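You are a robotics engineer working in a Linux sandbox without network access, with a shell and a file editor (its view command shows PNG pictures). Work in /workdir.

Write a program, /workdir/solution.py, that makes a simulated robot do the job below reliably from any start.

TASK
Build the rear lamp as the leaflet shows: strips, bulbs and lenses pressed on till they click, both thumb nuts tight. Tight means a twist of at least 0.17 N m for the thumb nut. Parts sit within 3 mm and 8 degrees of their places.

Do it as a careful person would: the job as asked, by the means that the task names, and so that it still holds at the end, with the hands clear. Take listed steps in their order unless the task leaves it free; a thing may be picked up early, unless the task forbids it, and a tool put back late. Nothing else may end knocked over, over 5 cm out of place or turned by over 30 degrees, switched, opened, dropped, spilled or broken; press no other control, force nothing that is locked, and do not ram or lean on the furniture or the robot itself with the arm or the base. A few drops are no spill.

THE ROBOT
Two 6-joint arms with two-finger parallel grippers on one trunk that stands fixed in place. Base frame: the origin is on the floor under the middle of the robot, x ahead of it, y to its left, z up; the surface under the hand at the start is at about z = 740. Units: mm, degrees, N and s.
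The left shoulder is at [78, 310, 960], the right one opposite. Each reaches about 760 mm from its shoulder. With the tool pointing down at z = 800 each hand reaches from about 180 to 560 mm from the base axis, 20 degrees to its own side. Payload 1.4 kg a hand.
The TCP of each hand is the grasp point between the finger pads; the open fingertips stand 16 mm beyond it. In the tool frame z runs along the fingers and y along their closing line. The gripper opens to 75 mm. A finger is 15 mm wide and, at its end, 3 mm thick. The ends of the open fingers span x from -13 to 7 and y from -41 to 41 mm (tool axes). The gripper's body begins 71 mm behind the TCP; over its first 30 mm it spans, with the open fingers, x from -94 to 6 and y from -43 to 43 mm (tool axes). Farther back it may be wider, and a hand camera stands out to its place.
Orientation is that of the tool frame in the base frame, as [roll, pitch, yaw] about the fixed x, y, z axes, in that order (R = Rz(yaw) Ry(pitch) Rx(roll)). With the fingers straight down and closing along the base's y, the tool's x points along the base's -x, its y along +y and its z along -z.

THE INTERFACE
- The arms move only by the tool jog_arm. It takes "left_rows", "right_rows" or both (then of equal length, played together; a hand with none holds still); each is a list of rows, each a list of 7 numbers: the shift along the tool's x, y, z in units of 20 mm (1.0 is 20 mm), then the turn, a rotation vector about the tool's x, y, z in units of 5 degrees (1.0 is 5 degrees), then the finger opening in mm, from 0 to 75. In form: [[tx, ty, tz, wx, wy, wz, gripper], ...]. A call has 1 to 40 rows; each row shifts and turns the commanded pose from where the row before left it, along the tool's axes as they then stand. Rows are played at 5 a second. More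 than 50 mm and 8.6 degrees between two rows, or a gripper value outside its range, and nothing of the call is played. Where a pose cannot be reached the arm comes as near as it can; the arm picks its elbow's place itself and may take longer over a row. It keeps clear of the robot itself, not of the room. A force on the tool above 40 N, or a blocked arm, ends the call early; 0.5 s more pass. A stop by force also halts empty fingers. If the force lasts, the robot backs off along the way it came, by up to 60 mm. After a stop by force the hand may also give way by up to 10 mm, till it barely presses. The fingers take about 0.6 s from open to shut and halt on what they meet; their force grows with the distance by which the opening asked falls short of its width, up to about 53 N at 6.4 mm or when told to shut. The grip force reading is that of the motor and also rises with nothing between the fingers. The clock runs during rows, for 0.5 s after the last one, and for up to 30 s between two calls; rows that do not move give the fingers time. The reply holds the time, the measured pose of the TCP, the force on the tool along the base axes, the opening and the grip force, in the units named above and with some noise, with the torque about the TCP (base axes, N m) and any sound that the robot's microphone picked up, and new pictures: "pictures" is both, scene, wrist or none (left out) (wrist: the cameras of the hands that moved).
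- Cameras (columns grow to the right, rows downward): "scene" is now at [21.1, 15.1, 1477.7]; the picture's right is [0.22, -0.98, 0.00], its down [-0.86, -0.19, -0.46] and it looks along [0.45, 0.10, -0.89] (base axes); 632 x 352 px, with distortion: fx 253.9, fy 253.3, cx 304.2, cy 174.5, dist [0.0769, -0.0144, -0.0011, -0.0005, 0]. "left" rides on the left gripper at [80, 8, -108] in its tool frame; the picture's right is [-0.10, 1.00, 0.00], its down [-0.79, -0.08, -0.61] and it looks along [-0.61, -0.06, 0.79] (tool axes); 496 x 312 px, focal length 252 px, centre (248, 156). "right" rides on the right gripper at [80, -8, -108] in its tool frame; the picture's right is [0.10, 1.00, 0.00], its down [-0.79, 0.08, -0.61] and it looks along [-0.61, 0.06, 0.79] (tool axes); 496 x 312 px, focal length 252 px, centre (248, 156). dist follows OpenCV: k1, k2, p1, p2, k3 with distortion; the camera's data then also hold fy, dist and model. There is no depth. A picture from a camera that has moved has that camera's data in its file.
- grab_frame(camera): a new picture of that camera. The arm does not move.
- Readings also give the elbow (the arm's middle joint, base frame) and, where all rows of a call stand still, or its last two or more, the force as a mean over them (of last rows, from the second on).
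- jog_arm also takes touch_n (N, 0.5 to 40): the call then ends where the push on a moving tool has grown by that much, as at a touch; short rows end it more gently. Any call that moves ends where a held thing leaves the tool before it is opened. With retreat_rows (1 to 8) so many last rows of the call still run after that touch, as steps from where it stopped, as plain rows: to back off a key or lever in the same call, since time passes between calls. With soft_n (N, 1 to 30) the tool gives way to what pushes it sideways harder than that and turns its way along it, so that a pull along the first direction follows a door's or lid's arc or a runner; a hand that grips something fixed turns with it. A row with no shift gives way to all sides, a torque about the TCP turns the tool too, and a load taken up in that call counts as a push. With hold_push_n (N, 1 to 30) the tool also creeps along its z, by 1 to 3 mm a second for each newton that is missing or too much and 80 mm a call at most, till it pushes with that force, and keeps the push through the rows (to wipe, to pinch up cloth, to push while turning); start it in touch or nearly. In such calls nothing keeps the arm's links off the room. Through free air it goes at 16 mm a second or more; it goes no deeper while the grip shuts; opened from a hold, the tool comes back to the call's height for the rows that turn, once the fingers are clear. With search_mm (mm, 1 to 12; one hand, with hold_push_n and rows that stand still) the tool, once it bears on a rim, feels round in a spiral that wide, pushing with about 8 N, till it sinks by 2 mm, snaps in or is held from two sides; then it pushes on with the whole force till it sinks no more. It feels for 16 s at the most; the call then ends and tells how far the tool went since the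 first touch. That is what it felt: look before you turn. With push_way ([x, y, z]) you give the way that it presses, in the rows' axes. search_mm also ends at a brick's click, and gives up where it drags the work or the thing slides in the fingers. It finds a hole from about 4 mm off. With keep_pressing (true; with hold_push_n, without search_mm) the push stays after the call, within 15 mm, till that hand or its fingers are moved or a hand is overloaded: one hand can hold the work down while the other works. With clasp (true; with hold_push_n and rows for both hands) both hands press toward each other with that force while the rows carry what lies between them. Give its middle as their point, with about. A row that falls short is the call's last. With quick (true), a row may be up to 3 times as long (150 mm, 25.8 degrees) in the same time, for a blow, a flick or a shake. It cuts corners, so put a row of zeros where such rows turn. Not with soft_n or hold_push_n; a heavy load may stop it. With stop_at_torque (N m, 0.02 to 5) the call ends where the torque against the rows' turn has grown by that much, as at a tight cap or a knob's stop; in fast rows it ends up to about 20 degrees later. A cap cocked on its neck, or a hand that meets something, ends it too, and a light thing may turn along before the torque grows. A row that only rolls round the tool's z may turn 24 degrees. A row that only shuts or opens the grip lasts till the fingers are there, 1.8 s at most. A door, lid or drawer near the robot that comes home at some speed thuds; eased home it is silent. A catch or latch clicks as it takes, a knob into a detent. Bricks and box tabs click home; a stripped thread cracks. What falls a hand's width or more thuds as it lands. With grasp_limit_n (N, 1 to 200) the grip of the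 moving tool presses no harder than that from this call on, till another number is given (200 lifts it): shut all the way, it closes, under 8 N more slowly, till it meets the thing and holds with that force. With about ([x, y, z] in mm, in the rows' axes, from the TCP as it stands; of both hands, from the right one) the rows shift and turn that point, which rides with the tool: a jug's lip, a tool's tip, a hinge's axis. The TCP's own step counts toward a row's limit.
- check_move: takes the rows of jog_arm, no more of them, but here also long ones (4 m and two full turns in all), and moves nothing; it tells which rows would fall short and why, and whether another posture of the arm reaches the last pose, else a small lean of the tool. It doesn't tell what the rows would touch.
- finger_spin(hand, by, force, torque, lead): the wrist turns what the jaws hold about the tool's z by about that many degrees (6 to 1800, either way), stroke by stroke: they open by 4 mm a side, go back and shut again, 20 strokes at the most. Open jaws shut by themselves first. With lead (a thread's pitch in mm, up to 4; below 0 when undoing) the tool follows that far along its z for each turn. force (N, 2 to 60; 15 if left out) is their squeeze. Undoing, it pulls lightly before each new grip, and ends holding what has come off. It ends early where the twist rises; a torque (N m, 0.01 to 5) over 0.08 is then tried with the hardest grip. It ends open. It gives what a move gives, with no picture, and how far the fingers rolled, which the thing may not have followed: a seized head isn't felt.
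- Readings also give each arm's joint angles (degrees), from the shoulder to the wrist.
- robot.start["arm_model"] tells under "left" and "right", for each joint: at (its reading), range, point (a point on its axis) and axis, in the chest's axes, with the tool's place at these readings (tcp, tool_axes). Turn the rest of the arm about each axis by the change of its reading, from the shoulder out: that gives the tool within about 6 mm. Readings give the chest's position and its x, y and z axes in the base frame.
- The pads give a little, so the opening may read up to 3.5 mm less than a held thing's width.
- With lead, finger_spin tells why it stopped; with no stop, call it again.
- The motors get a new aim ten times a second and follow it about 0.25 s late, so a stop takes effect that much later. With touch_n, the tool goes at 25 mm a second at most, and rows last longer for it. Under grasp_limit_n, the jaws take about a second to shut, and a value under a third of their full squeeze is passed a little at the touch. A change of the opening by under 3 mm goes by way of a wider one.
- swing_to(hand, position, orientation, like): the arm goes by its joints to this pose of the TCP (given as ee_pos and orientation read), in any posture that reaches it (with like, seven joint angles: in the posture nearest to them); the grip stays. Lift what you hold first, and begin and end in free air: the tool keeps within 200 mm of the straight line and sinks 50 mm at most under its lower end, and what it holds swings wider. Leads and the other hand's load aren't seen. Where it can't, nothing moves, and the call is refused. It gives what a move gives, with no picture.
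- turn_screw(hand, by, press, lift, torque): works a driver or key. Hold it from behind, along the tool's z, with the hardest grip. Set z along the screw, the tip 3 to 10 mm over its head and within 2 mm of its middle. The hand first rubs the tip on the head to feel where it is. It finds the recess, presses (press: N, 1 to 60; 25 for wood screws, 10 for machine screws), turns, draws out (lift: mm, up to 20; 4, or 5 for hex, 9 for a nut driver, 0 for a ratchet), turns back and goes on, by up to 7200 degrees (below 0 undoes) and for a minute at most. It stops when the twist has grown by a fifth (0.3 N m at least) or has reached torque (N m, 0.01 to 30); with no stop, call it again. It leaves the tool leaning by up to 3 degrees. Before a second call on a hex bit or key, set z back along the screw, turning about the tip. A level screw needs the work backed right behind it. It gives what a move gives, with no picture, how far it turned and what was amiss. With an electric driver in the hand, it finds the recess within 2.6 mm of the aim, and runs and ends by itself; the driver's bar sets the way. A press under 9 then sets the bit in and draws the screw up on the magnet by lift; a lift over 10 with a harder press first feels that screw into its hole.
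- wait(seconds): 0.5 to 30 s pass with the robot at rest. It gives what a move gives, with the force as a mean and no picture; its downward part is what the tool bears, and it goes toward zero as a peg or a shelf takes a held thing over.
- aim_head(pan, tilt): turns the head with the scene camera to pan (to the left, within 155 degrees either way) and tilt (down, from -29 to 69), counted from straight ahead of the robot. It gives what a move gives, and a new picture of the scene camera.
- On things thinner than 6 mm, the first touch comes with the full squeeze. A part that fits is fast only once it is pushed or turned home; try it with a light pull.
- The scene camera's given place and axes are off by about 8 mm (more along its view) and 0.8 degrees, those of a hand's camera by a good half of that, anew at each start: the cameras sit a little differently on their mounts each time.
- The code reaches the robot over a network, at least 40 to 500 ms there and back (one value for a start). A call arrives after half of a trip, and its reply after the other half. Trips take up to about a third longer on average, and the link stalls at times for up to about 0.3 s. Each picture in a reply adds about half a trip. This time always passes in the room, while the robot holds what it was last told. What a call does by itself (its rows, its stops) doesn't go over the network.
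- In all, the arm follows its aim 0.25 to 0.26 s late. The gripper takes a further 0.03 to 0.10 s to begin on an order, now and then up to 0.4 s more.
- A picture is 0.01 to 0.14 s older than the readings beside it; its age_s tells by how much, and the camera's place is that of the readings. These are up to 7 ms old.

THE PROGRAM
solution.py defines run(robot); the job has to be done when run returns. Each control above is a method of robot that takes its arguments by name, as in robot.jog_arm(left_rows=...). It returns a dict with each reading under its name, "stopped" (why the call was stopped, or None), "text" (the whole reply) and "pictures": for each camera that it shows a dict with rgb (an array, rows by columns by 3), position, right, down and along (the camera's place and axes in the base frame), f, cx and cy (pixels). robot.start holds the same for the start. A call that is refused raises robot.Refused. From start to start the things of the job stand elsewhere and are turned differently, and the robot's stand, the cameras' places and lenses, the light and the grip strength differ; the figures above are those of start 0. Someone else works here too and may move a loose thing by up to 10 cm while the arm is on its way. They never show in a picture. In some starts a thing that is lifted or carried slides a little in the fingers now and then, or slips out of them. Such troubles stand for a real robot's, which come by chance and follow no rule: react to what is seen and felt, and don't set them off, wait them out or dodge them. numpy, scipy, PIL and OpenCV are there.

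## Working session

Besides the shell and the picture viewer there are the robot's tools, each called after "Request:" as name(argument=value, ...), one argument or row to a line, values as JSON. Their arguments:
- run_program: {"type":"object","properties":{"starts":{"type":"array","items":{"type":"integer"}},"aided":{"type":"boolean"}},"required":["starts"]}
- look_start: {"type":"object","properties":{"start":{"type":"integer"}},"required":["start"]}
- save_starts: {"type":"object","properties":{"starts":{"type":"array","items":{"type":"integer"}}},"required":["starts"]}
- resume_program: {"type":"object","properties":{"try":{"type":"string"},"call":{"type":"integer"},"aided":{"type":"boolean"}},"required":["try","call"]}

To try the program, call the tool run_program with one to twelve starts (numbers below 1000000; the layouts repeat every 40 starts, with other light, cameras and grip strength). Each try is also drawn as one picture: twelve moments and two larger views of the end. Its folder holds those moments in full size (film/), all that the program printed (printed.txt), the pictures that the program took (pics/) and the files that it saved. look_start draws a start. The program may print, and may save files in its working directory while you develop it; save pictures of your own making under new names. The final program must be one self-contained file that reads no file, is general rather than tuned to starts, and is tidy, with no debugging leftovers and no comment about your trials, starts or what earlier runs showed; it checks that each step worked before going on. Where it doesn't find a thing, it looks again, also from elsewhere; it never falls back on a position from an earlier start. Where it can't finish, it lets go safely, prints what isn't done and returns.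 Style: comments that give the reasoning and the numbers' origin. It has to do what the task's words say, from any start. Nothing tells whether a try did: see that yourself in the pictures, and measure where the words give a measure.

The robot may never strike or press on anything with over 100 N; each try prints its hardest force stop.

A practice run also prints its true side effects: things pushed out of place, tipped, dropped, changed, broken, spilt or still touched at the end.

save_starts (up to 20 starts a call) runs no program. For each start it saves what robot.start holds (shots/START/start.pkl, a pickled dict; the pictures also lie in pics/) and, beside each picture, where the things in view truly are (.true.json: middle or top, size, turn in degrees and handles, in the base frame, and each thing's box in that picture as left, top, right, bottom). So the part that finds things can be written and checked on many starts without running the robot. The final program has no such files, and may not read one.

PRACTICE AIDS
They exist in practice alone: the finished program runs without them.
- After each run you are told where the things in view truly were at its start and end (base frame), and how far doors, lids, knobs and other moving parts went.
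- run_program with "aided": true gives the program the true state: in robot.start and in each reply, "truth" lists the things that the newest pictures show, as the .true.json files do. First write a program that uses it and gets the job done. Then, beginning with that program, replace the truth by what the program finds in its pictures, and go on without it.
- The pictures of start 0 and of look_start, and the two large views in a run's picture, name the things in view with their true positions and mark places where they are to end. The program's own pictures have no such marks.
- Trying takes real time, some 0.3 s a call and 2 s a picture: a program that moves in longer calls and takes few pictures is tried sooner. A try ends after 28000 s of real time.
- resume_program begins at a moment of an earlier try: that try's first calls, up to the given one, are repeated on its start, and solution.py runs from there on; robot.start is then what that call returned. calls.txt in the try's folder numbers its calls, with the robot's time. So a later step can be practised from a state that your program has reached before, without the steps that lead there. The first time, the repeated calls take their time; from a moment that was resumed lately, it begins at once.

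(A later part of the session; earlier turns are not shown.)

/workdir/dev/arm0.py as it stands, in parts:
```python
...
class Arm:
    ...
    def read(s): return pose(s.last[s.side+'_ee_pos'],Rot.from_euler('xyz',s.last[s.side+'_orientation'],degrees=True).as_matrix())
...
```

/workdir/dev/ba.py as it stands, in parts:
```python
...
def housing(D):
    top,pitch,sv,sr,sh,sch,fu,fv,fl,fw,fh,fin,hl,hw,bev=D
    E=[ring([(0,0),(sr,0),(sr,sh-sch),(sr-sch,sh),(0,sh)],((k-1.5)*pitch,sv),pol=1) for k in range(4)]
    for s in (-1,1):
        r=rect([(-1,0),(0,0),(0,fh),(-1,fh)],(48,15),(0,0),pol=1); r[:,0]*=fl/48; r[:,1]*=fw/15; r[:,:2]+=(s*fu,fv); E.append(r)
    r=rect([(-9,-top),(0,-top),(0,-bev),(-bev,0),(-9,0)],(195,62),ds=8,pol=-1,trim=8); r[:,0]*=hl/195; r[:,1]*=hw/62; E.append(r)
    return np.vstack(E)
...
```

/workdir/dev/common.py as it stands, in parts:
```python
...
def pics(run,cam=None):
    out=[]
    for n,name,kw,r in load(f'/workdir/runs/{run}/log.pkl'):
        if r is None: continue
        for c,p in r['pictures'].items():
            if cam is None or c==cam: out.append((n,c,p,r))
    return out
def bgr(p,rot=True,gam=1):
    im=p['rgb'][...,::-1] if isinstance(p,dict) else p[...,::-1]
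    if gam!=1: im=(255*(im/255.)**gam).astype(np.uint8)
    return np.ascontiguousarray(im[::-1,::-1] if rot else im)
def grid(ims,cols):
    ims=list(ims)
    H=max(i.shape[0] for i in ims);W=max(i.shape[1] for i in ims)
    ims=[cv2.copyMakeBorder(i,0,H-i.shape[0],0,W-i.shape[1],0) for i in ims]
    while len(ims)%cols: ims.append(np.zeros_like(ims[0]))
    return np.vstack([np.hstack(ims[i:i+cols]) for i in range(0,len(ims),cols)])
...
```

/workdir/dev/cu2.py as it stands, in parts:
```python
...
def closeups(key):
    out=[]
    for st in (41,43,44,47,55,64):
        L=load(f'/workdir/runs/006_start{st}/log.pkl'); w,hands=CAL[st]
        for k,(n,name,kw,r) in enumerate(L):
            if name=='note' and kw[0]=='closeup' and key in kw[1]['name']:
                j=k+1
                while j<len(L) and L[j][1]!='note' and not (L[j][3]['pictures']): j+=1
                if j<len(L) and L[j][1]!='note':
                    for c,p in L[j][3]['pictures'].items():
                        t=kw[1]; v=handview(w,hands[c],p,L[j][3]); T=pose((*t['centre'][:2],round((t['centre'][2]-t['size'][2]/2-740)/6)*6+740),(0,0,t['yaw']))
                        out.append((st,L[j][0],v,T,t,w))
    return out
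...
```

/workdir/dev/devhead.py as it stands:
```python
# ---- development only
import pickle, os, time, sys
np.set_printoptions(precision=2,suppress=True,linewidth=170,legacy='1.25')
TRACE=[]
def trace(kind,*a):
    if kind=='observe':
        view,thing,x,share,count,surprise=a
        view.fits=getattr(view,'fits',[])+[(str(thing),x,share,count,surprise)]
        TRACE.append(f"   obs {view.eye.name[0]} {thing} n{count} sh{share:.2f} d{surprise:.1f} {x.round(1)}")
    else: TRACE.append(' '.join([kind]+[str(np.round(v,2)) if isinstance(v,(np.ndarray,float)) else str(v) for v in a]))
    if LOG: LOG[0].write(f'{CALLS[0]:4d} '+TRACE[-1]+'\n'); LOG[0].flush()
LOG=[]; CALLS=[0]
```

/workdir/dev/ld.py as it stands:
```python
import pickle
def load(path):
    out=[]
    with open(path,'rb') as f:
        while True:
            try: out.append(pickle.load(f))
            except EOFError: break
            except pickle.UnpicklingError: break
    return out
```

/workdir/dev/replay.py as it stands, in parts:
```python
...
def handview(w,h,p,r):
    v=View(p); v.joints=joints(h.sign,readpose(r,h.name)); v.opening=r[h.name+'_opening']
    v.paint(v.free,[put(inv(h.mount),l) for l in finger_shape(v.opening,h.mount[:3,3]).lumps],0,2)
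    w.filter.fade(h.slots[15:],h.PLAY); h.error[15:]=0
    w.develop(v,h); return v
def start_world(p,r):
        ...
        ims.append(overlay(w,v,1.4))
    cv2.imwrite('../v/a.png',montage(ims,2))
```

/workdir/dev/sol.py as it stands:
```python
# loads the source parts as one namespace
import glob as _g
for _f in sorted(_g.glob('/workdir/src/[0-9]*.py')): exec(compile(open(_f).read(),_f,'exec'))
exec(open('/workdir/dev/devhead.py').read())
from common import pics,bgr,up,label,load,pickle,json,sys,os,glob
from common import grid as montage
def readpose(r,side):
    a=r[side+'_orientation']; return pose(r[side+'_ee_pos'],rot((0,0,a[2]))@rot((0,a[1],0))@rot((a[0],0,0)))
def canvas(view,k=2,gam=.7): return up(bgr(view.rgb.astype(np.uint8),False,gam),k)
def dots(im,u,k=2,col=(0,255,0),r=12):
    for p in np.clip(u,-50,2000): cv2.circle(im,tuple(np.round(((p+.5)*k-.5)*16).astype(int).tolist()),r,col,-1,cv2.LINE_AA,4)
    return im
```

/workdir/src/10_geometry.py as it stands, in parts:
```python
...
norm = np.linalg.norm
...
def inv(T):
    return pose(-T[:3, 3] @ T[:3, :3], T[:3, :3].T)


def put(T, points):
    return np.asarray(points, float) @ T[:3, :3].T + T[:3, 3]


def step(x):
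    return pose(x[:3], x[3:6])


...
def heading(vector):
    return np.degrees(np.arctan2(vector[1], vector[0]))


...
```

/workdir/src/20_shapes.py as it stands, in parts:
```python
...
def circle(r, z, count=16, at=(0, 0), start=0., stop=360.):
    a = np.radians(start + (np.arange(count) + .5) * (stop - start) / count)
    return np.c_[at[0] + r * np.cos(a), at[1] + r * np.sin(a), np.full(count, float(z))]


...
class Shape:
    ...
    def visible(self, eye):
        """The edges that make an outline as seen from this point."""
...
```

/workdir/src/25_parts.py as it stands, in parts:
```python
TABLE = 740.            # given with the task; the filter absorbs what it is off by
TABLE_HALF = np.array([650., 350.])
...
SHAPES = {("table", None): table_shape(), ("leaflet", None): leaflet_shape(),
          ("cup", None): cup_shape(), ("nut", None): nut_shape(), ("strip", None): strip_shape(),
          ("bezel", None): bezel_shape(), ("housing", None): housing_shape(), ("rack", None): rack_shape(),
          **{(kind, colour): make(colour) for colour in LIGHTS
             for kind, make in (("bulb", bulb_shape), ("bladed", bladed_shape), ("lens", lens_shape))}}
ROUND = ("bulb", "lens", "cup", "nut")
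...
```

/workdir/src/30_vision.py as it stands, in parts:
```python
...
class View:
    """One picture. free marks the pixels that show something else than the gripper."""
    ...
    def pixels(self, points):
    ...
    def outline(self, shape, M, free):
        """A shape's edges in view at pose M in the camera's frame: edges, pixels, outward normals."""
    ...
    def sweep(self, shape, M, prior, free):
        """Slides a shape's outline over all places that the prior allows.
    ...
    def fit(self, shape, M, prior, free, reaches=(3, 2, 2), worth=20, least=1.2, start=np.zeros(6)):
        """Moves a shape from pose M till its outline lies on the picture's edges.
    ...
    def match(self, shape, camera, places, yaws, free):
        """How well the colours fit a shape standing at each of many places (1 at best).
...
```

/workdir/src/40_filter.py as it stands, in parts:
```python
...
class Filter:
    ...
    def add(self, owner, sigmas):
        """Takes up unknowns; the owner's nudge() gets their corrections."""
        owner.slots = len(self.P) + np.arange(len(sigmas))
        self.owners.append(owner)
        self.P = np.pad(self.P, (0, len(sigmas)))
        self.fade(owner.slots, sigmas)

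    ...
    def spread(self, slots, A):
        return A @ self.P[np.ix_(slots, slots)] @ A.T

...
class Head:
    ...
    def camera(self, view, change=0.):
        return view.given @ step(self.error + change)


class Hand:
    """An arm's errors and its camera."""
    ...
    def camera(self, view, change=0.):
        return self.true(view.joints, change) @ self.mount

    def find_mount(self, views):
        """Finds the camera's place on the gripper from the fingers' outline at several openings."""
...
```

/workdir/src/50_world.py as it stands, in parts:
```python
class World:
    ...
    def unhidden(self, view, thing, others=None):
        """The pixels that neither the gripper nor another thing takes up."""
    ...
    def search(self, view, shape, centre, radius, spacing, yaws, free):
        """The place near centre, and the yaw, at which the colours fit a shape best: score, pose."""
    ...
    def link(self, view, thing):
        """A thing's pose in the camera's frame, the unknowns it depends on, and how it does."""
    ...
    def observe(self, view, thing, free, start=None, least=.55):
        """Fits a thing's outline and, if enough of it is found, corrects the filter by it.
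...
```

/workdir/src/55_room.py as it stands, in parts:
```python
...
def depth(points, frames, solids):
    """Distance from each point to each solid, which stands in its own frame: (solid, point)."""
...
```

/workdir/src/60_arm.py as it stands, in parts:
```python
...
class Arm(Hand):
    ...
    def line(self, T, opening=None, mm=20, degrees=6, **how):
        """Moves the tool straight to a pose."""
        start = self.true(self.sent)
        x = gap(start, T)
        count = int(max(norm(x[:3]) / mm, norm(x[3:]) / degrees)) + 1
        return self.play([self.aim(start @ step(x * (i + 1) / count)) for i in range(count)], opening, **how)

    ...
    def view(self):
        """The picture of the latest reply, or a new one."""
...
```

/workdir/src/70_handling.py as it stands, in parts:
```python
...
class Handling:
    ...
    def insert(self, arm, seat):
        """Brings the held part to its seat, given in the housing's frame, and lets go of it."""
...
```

View /workdir/start0/pics/000_scene.png

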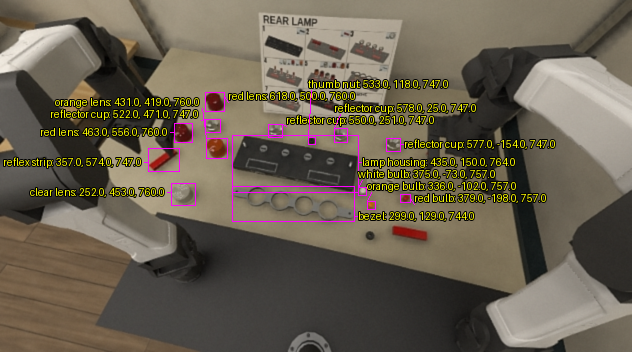

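```bash
cd /workdir && cat dev/t10.py dev/common.py dev/reach.py; ls runs; python - <<'E'
import sys; sys.path.insert(0,'dev')
from common import *
for st in (41,):
    for side in ('left','right'):
        for n,c,p,r in pics(f'006_start{st}',side): print(side,n,c,r[side+'_ee_pos'],r[side+'_orientation'],r[side+'_opening'],len(r.get('truth') or []))
E
```

```text
from replay import *
out={}
for st in (41,43,44,47,55,64):
    w,head,v,info=start_world(*pics(f'006_start{st}','scene')[1][2:]); hands={}
    for side in ('left','right'):
        h=hands[side]=Hand(side); w.filter.add(h,h.SIGMAS); P=pics(f'006_start{st}',side); vs=[]
        for n,c,p,r in P[1:4]:
            v=View(p); v.opening=r[side+'_opening']; vs.append(v)
        h.mount,sh=h.find_mount(vs)
        k=8 if side=='left' else 7
        for n,c,p,r in P[4:]:
            v=handview(w,h,p,r); free=w.unhidden(v,None,[]); H=w.housing
            M,slots,A=w.link(v,H); S=w.filter.spread(slots,A)
            e,at,_=v.outline(H.shape,M,free)
            if len(e)<60: continue
            sd=np.sqrt(np.diag(S)); y=heading(H.T[:3,0]); start=None; re=(4,3,2,2); s=0
            if sd[:2].max()>8:
                s,start=w.search(v,H.shape,H.T[:3,3],min(60,4*sd[:2].max()+6),3,y+np.arange(-4,5)*max(1,sd[5]*.7),free); re=(10,7,5,3,2,2)
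            ok=w.observe(v,H,free,start)
            _,x,share,cnt,md=v.fits[-1]
            print(st,side[0],n,'s%.2f'%s,'ok' if ok else 'NO',cnt,round(share,2),'d',round(md,1),x.round(1),sd.round(1))
        print('   ',h.error.round(2))
    print(H.T[:3,3],heading(H.T[:3,0])); out[st]=(w,hands)
pickle.dump(out,open('cal6.pkl','wb'))
import numpy as np, cv2, pickle, glob, json, sys, os
from scipy.spatial.transform import Rotation as Rot
from ld import load
np.set_printoptions(precision=2,suppress=True,linewidth=170)
def pics(run,cam=None):
    out=[]
    for n,name,kw,r in load(f'/workdir/runs/{run}/log.pkl'):
        if r is None: continue
        for c,p in r['pictures'].items():
            if cam is None or c==cam: out.append((n,c,p,r))
    return out
def bgr(p,rot=True,gam=1):
    im=p['rgb'][...,::-1] if isinstance(p,dict) else p[...,::-1]
    if gam!=1: im=(255*(im/255.)**gam).astype(np.uint8)
    return np.ascontiguousarray(im[::-1,::-1] if rot else im)
def grid(ims,cols):
    ims=list(ims)
    H=max(i.shape[0] for i in ims);W=max(i.shape[1] for i in ims)
    ims=[cv2.copyMakeBorder(i,0,H-i.shape[0],0,W-i.shape[1],0) for i in ims]
    while len(ims)%cols: ims.append(np.zeros_like(ims[0]))
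    return np.vstack([np.hstack(ims[i:i+cols]) for i in range(0,len(ims),cols)])
def up(im,k): return cv2.resize(im,None,fx=k,fy=k,interpolation=cv2.INTER_CUBIC)
def label(im,t):
    im=im.copy(); cv2.putText(im,str(t),(3,13),0,0.45,(0,255,255),1); return im
import json,glob,numpy as np
np.set_printoptions(precision=0,suppress=True,linewidth=170)
B=np.array([[60,300],[60,-300.]])
def things(k):
    out={}
    for f in glob.glob(f'/workdir/shots/{k}/pics/*.true.json'):
        for t in json.load(open(f))['things']: out[(t['name'],round(t['centre'][0]),round(t['centre'][1]))]=t
    return list(out.values())
if __name__=='__main__':
  for k in range(40):
    T=things(k); H=[t for t in T if t['name']=='lamp housing'][0]; a=np.radians(H['yaw']); R=np.array([[np.cos(a),-np.sin(a)],[np.sin(a),np.cos(a)]])
    S=np.array([[u,17.6] for u in (-175,-111,-37,37,111,175)])@R.T+H['centre'][:2]
    S=S[np.argsort(-S[:,1])]
    d=np.linalg.norm(S[:,None]-B,axis=2)
    far=sorted([(int(np.linalg.norm(np.array(t['centre'][:2])-B,axis=1).min()),t['name'].split()[-1]) for t in T if t is not H])
    print(k,len(T),'L',d[:,0],'R',d[2:,1],[f'{n}{x}' for x,n in far if x>530 or x<190])
002_start1
004_start0
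005_start0
005_start40
005_start80
006_start41
006_start43
006_start44
006_start47
006_start55
006_start64
007_start0
008_start0
009_start0
010_start0
011_start0
012_start0
013_start0
014_start0
015_start0
016_start0
017_start0
left 0 left [209.1, 513.8, 1020.0] [179.6, -0.1, -179.9] 75.0 16
left 4 left [334.1, 485.7, 1148.1] [179.7, 54.6, -145.4] 75.0 16
left 5 left [334.9, 486.0, 1149.3] [179.7, 54.7, -145.4] 45.0 16
left 6 left [334.1, 486.3, 1149.0] [179.7, 54.7, -145.3] 15.0 16
left 7 left [132.0, 550.6, 951.5] [179.8, 0.2, -105.4] 0.0 16
left 8 left [276.1, 446.3, 950.4] [-179.8, -0.2, -145.3] 0.0 16
left 9 left [320.9, 274.5, 950.4] [-179.9, 0.0, 174.7] 0.0 16
left 10 left [242.8, 114.4, 947.7] [-179.7, -0.1, 134.7] 0.0 16
left 11 left [316.6, 284.1, 899.5] [179.9, 0.0, 176.6] 74.9 16
left 12 left [344.4, 281.7, 849.4] [179.7, 9.9, -133.3] 74.9 16
left 13 left [345.9, 282.6, 849.9] [-179.9, 9.8, 127.1] 74.9 16
left 14 left [274.6, 323.5, 859.6] [179.9, 24.6, -173.6] 74.9 16
left 15 left [328.5, 237.0, 859.4] [-179.9, -8.0, 166.8] 74.9 16
left 17 left [211.8, 69.0, 837.8] [-179.4, 7.4, 112.1] 74.9 16
left 18 left [211.7, 69.1, 837.8] [-179.4, 7.4, 112.1] 74.9 16
left 19 left [211.7, 69.2, 837.8] [-179.4, 7.4, 112.1] 74.9 16
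left 21 left [488.1, 82.3, 834.9] [-179.7, 10.1, 154.5] 74.9 16
left 23 left [489.7, 276.2, 832.4] [-179.7, 10.0, 161.6] 74.9 16
left 25 left [488.4, 514.6, 831.4] [-179.7, 9.9, -156.9] 74.9 16
left 27 left [362.8, 549.8, 830.9] [-179.9, 9.9, -157.1] 74.9 16
left 29 left [410.2, 627.5, 832.7] [-179.7, 9.9, -147.6] 74.9 16
left 31 left [226.0, 525.5, 830.5] [-179.8, 9.6, -127.1] 74.9 16
left 33 left [327.0, 697.2, 831.6] [-179.9, 10.0, -130.5] 74.9 16
left 35 left [259.4, 645.0, 832.1] [180.0, 9.7, -106.3] 74.9 16
left 37 left [163.4, 703.2, 831.2] [179.8, 9.8, -99.0] 74.9 16
right 0 right [271.9, -34.3, 962.3] [180.0, 0.2, -179.8] 75.0 16
right 40 right [312.0, -382.7, 989.8] [170.2, -0.2, 138.1] 75.0 16
right 41 right [311.3, -386.3, 993.8] [170.5, 1.5, 138.6] 45.0 16
right 42 right [313.2, -396.4, 1005.1] [170.8, 6.8, 139.3] 15.0 16
right 43 right [316.7, -345.9, 950.4] [180.0, 0.5, 169.9] 0.0 16
right 44 right [285.2, -170.5, 948.7] [-179.7, 0.2, -149.8] 0.0 16
right 45 right [191.2, -77.1, 946.6] [-179.8, 0.1, -120.0] 0.0 16
right 46 right [269.4, 97.3, 897.6] [-179.8, 0.2, -117.7] 74.6 16
right 47 right [278.4, 114.4, 846.7] [-179.9, 9.7, -67.9] 74.6 16
right 48 right [278.9, 113.9, 846.7] [-179.7, 10.1, -167.2] 74.6 16
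right 49 right [207.6, 144.7, 856.1] [180.0, 24.2, -110.0] 74.6 16
right 50 right [316.4, 24.2, 857.6] [-179.7, -8.6, -129.9] 74.6 16
right 52 right [234.3, -124.4, 835.1] [179.9, 8.9, -121.5] 74.6 16
right 54 right [292.7, -89.9, 832.8] [-180.0, 8.8, -124.8] 74.6 16
right 55 right [297.3, -86.7, 817.8] [-179.9, 27.0, -115.1] 74.6 16
right 56 right [298.4, -86.5, 818.3] [-179.3, 27.7, -164.4] 74.6 16
right 58 right [427.7, -46.5, 834.4] [-179.5, 9.6, -163.8] 74.6 16
right 59 right [432.8, -44.1, 816.8] [180.0, 26.8, -121.9] 74.6 16
right 60 right [433.8, -42.9, 817.2] [-179.7, 27.5, -171.4] 74.6 16
right 61 right [462.0, -58.6, 830.7] [-179.9, 9.2, -136.4] 74.6 16
right 63 right [440.6, -130.7, 832.0] [-179.8, 9.2, -151.9] 74.6 16
right 64 right [442.9, -128.8, 817.3] [-179.9, 27.1, -132.0] 74.6 16
right 65 right [443.4, -127.7, 819.1] [-179.3, 27.5, 178.6] 74.6 16
```

```bash
cd /workdir/dev && export OMP_NUM_THREADS=1 && cat > t34.py <<'E'
from replay import *
import time
def truths(st):
    out={}
    for n,name,kw,r in load(f'/workdir/runs/006_start{st}/log.pkl'):
        for t in (r or {}).get('truth') or []:
            words=t['name'].replace('clear','white').split(); kind=words[-1]
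            out[(kind,round(t['centre'][0]/6),round(t['centre'][1]/6))]=(kind,words[0] if kind in('bulb','lens') else None,np.array(t['centre']),t['yaw'],n)
    return list(out.values())
def views(st):
    w,head,v,info=start_world(*pics(f'006_start{st}','scene')[1][2:]); yield w,v,'scene',1
    for side in ('left','right'):
        h=Hand(side); w.filter.add(h,h.SIGMAS); P=pics(f'006_start{st}',side); vs=[]
        for n,c,p,r in P[1:4]:
            v=View(p); v.opening=r[side+'_opening']; vs.append(v)
        h.mount,sh=h.find_mount(vs); done=[]
        for n,c,p,r in P[4:]:
            v=handview(w,h,p,r); free=w.unhidden(v,None,[]); H=w.housing; done.append((n,p,r))
            M,slots,A=w.link(v,H); S=w.filter.spread(slots,A)
            e,at,_=v.outline(H.shape,M,free)
            if len(e)<60: continue
            sd=np.sqrt(np.diag(S)); y=heading(H.T[:3,0]); start=None
            if sd[:2].max()>8: s,start=w.search(v,H.shape,H.T[:3,3],min(60,4*sd[:2].max()+6),3,y+np.arange(-4,5)*max(1,sd[5]*.7),free)
            w.observe(v,H,free,start)
        for n,p,r in done: yield w,handview(w,h,p,r),side,n
if __name__=='__main__':
    import collections
    for st in (41,43,44,47,55,64):
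        T=truths(st); print(st,collections.Counter((k,c) for k,c,*_ in T))
    data={st:[(v,side,n,v.eye.camera(v),w.unhidden(v,None),w.table.T.copy(),w.housing.T.copy()) for w,v,side,n in views(st)] for st in (41,43,44,47,55,64)}
    for st in data:
        for d in data[st]: d[0].eye=None
    pickle.dump(data,open('/tmp/views.pkl','wb'))
E
time python t34.py; ls -la /tmp/views.pkl
```

```text
-rw-r--r-- 1 agent agent 1532811005 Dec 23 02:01 /tmp/views.pklbash:  4219 Killed                     python t34.py

real	0m49.947s
user	0m32.281s
sys	0m8.546s
```

```bash
cd /workdir/dev && rm /tmp/views.pkl && export OMP_NUM_THREADS=1 && python - <<'E'
s=open('t34.py').read()
s=s[:s.index("    data={st")]
open('t34.py','w').write(s)
E
python t34.py; free -g | head -2; cat > t35.py <<'E'
from t34 import *
def ground(view,pixels,z):
    camera=view.eye.camera(view)
    u=(pixels-view.centre)/view.focal
    if view.distortion is not None:
        u=cv2.undistortPoints(u.reshape(-1,1,2).astype(np.float32),np.eye(3),np.array(view.distortion,float)).reshape(-1,2)
    rays=np.c_[u,np.ones(len(u))]@camera[:3,:3].T
    return camera[:3,3]+rays*((z-camera[2,3])/np.minimum(rays[:,2],-.01))[:,None]
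MID={'bulb':26,'lens':30,'cup':12,'nut':12,'strip':10,'bezel':8,'rack':6}
def cands(w,view,key,free):
    shape=SHAPES[key]; kind=key[0]
    tint=sum(k*view.tints[t] for t,k in shape.probes[0][1].items())
    if kind=='cup': tint=cv2.dilate(view.tints['white'],np.ones((9,9),np.uint8))
    px=np.argwhere(((tint>.35)&(free>0))[::2,::2])[:,::-1]*2.
    if not len(px): return []
    P=ground(view,px,TABLE+MID[kind]); P[:,2]=TABLE
    camera=view.eye.camera(view)
    P=P[(abs(put(inv(w.table.T),P)[:,:2])<TABLE_HALF-10).all(1)]
    g=6 if kind in('strip','bezel','rack') else 2.5
    P=P[np.unique((P[:,:2]/g).round(),axis=0,return_index=True)[1]]
    if not len(P): return []
    yaws=[None] if kind in ROUND else range(0,180,10 if kind=='strip' else 5)
    S=np.array([view.match(shape,camera,P,None if y is None else np.full(len(P),y),free) for y in yaws])
    sc=S.max(0); out=[]
    while sc.max()>.25 and len(out)<8:
        i=sc.argmax(); y=yaws[S[:,i].argmax()]
        s,T=w.search(view,shape,P[i],8,2,None if y is None else np.arange(y-6,y+7,2),free)
        M=inv(camera)@T
        prior=np.diag(np.square([3,3,1,.15,.15,3]))
        further,rest=view.sweep(shape,M,prior,free)
        x,post,share,cnt=view.fit(shape,M,prior,free,(3,2,2),start=further)
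        full=len(shape.visible(inv(M)[:3,3]))
        out.append((s,share,cnt/full,T@step(x)))
        sc[norm(P-P[i],axis=1)<{'bezel':200,'rack':100,'strip':50,'lens':40,'cup':35}.get(kind,18)]=0
    return out
if __name__=='__main__':
    rows=[]
    for st in (41,43,44,47,55,64):
        TT=truths(st); t0=time.time(); nv=0
        for w,v,side,n in views(st):
            free=w.unhidden(v,None); cam=v.eye.camera(v); nv+=1
            for key in SHAPES:
                if key[0] not in MID: continue
                for s,share,vis,T in cands(w,v,key,free):
                    d=[(norm(c[:2]-T[:2,3]),k,col) for k,col,c,*_ in TT]
                    same=min([a for a,k,col in d if (k,col)==key],default=999); near=min(d,key=lambda a:a[0])
                    rows.append(dict(st=st,side=side,n=n,key=key,s=s,share=share,vis=vis,T=T,same=same,near=near,dist=norm(cam[:3,3]-T[:3,3]),cam=cam))
        print(st,nv,time.time()-t0,len(rows))
    pickle.dump(rows,open('/tmp/rows.pkl','wb'))
E
time python t35.py
```

```text
41 Counter({('cup', None): 4, ('bulb', 'red'): 2, ('lens', 'red'): 2, ('nut', None): 2, ('housing', None): 1, ('bezel', None): 1, ('bulb', 'orange'): 1, ('lens', 'orange'): 1, ('bulb', 'white'): 1, ('lens', 'white'): 1, ('strip', None): 1})
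43 Counter({('cup', None): 4, ('bulb', 'red'): 2, ('lens', 'red'): 2, ('housing', None): 1, ('bezel', None): 1, ('bulb', 'orange'): 1, ('lens', 'orange'): 1, ('bulb', 'white'): 1, ('lens', 'white'): 1, ('nut', None): 1, ('strip', None): 1})
44 Counter({('cup', None): 4, ('bulb', 'red'): 2, ('lens', 'red'): 2, ('housing', None): 1, ('bezel', None): 1, ('bulb', 'orange'): 1, ('lens', 'orange'): 1, ('bulb', 'white'): 1, ('lens', 'white'): 1, ('nut', None): 1, ('strip', None): 1})
47 Counter({('cup', None): 4, ('lens', 'white'): 3, ('bulb', 'red'): 2, ('lens', 'red'): 2, ('housing', None): 1, ('bezel', None): 1, ('bulb', 'orange'): 1, ('lens', 'orange'): 1, ('bulb', 'white'): 1, ('nut', None): 1, ('strip', None): 1})
55 Counter({('cup', None): 4, ('bulb', 'red'): 2, ('lens', 'red'): 2, ('housing', None): 1, ('bezel', None): 1, ('bulb', 'orange'): 1, ('lens', 'orange'): 1, ('bulb', 'white'): 1, ('lens', 'white'): 1, ('nut', None): 1, ('strip', None): 1})
64 Counter({('cup', None): 4, ('bulb', 'red'): 2, ('lens', 'red'): 2, ('housing', None): 1, ('bezel', None): 1, ('bulb', 'orange'): 1, ('lens', 'orange'): 1, ('bulb', 'white'): 1, ('lens', 'white'): 1, ('nut', None): 1, ('strip', None): 1})
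               total        used        free      shared  buff/cache   available
Mem:               3           0           3           0           0           3
41 41 22.6983962059021 1731
43 41 22.100484132766724 3466
44 40 20.607685804367065 5208
47 41 20.96161127090454 6679
55 41 22.31683111190796 8332
64 41 24.442317724227905 9904
real	2m13.743s
user	2m13.510s
sys	0m0.644s
```

```bash
cd /workdir/dev && cat > t36.py <<'E'
import pickle,numpy as np,matplotlib
E
python -c "import matplotlib" 2>&1; cat > t36.py <<'E'
from common import *
rows=pickle.load(open('/tmp/rows.pkl','rb'))
keys=sorted({r['key'] for r in rows},key=str); ims=[]
for key in keys:
    im=np.full((230,300,3),255,np.uint8)
    for g in (.25,.5,.75,1): cv2.line(im,(int(g*280),0),(int(g*280),230),(220,220,220)); cv2.line(im,(0,int(220-g*200)),(300,int(220-g*200)),(220,220,220))
    for r in rows:
        if r['key']!=key or r['vis']<.6: continue
        ok=r['same']<(20 if r['side']=='scene' else 9)
        other=r['near'][0]<30
        col=((255,0,0) if r['side']=='scene' else (0,160,0)) if ok else (0,165,255) if other else (0,0,255)
        cv2.circle(im,(int(r['s']*280),int(220-r['share']*200)),2,col,-1 if r['side']!='scene' else 1)
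    cv2.putText(im,str(key),(3,228),0,.45,(0,0,0),1); cv2.rectangle(im,(0,0),(299,229),(0,0,0)); ims.append(im)
cv2.imwrite('../v/a.png',grid(ims,4))
E
python t36.py
```

```text
Traceback (most recent call last):
  File "<string>", line 1, in <module>
    import matplotlib
ModuleNotFoundError: No module named 'matplotlib'
```

View /workdir/v/a.png

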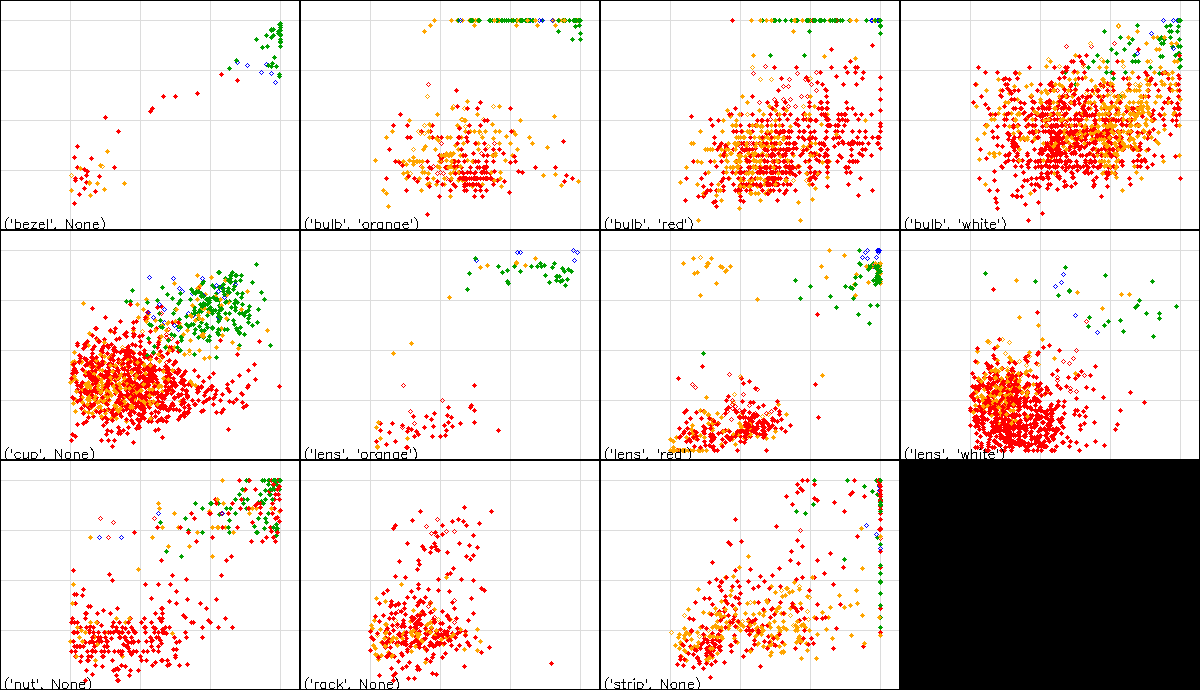

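```bash
cd /workdir/dev && export OMP_NUM_THREADS=1 && cat > t37.py <<'E'
from sol import *
rows=pickle.load(open('/tmp/rows.pkl','rb'))
import collections
by=collections.defaultdict(list)
for r in rows: by[r['st'],r['side'],r['n']].append(r)
RAD={'bulb':9,'lens':28,'cup':22,'nut':11,'strip':14,'bezel':30,'rack':20}
def dist(a,b):
    fr=a['T'][None].repeat(len(SHAPES[a['key']].solids),0); so=np.array(SHAPES[a['key']].solids); so[:,7]=-1e3
    return depth(b['T'][None,:3,3]+(0,0,3),fr,so).min()-RAD[b['key'][0]]
acc=[]
for k,R in by.items():
    A=[]
    for r in sorted(R,key=lambda r:-(r['s']+r['share']+(.3 if r['key'][0]!='bulb' else 0))):
        if r['vis']<.7 or r['s']+r['share']<1.15: continue
        if all(dist(a,r)>0 or (a['key'][0]=='rack' and r['key'][0]=='bulb') for a in A): A.append(r)
    acc+=A
P={}
def crop(r):
    st=r['st']
    if st not in P: P.clear(); P[st]={(n,c):p for n,c,p,_ in pics(f'006_start{st}')}
    p=P[st].get((r['n'],r['side'])) or [p for (n,c),p in P[st].items() if c=='scene'][1]
    v=View(p); M=inv(r['cam'])@r['T']; c=v.pixels(put(M,(0,0,15))); h=int(max(14,50*v.focal[0]/M[2,3]))
    im=cv2.getRectSubPix(bgr(p,False,.8),(2*h,2*h),tuple(map(float,c))); k=100/(2*h); im=cv2.resize(im,(100,100),interpolation=cv2.INTER_CUBIC)
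    dots(im,v.outline(SHAPES[r['key']],M,v.free)[1][::3]-c+h-.5,k,r=8)
    cv2.putText(im,f"{r['key'][0][:3]}{(r['key'][1] or '')[:1]} {r['s']:.1f} {r['share']:.1f}",(1,10),0,.35,(255,255,0),1); return im
if __name__=='__main__':
    bad=[r for r in acc if r['same']>25 and r['key'][0] not in('nut','strip','rack')]
    print(len(acc),len(bad),collections.Counter(r['key'] for r in bad))
    bad=sorted(sorted(bad,key=lambda r:-r['s']-r['share'])[:72],key=lambda r:r['st'])
    cv2.imwrite('../v/a.png',montage([crop(r) for r in bad],12))
E
python t37.py
```

```text
1315 312 Counter({('bulb', 'white'): 175, ('bulb', 'red'): 101, ('cup', None): 18, ('bulb', 'orange'): 13, ('bezel', None): 3, ('lens', 'red'): 2})
```

View /workdir/v/a.png

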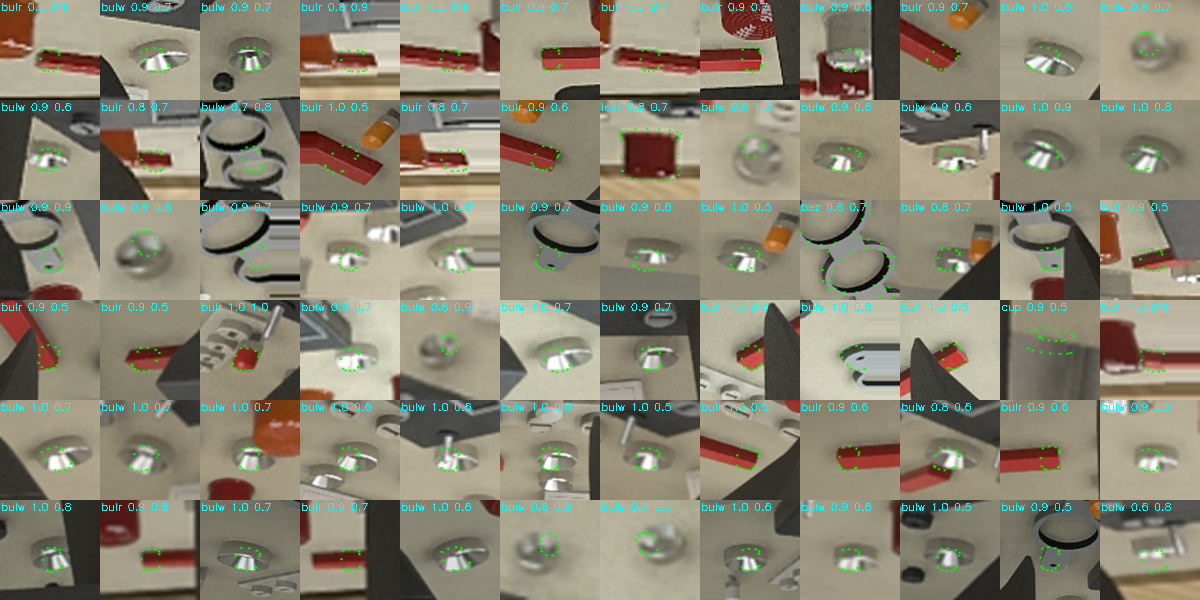

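```bash
cd /workdir/dev && export OMP_NUM_THREADS=1 && cat > t38.py <<'E'
from t37 import *
def el(r): d=r['cam'][:3,3]-r['T'][:3,3]; return np.degrees(np.arctan2(d[2],norm(d[:2])))
good=[r for r in rows if r['side']!='scene' and r['vis']>.75 and r['dist']<450 and el(r)>38]
sel=[]
for key in sorted({r['key'] for r in rows},key=str):
    R=[r for r in good if r['key']==key and (r['same']<12 or key[0]=='strip' and r['s']>.93 or key[0]=='rack' and r['share']>.6)]
    if not R: continue
    print(key,len(R),'s',np.percentile([r['s'] for r in R],[0,5,20,50]).round(2),'share',np.percentile([r['share'] for r in R],[0,5,20,50]).round(2))
    if key in(('strip',None),('cup',None),('bulb','white'),('lens','white'),('rack',None)): sel+=sorted(R,key=lambda r:r['s']+r['share'])[:12]
order=sorted(range(len(sel)),key=lambda i:sel[i]['st']); ims={i:crop(sel[i]) for i in order}
cv2.imwrite('../v/a.png',montage([ims[i] for i in range(len(sel))],12))
E
python t38.py
```

```text
('bezel', None) 14 s [0.91 0.93 0.97 1.  ] share [0.86 0.88 0.9  0.92]
('bulb', 'orange') 45 s [0.62 0.88 0.99 1.  ] share [0.9  0.94 1.   1.  ]
('bulb', 'red') 120 s [0.7  0.83 1.   1.  ] share [0.93 1.   1.   1.  ]
('bulb', 'white') 47 s [0.67 0.73 0.8  0.94] share [0.71 0.74 0.79 0.88]
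('cup', None) 81 s [0.45 0.55 0.69 0.76] share [0.52 0.63 0.68 0.74]
('lens', 'orange') 16 s [0.72 0.84 0.91 0.93] share [0.82 0.83 0.85 0.87]
('lens', 'red') 23 s [0.88 0.89 0.91 0.98] share [0.63 0.68 0.78 0.84]
('lens', 'white') 15 s [0.61 0.65 0.72 0.84] share [0.57 0.58 0.62 0.66]
('nut', None) 29 s [0.57 0.73 0.91 0.96] share [0.74 0.77 0.9  0.95]
('rack', None) 8 s [0.51 0.53 0.57 0.59] share [0.6  0.61 0.64 0.76]
('strip', None) 28 s [1. 1. 1. 1.] share [0.24 0.28 0.54 0.85]
```

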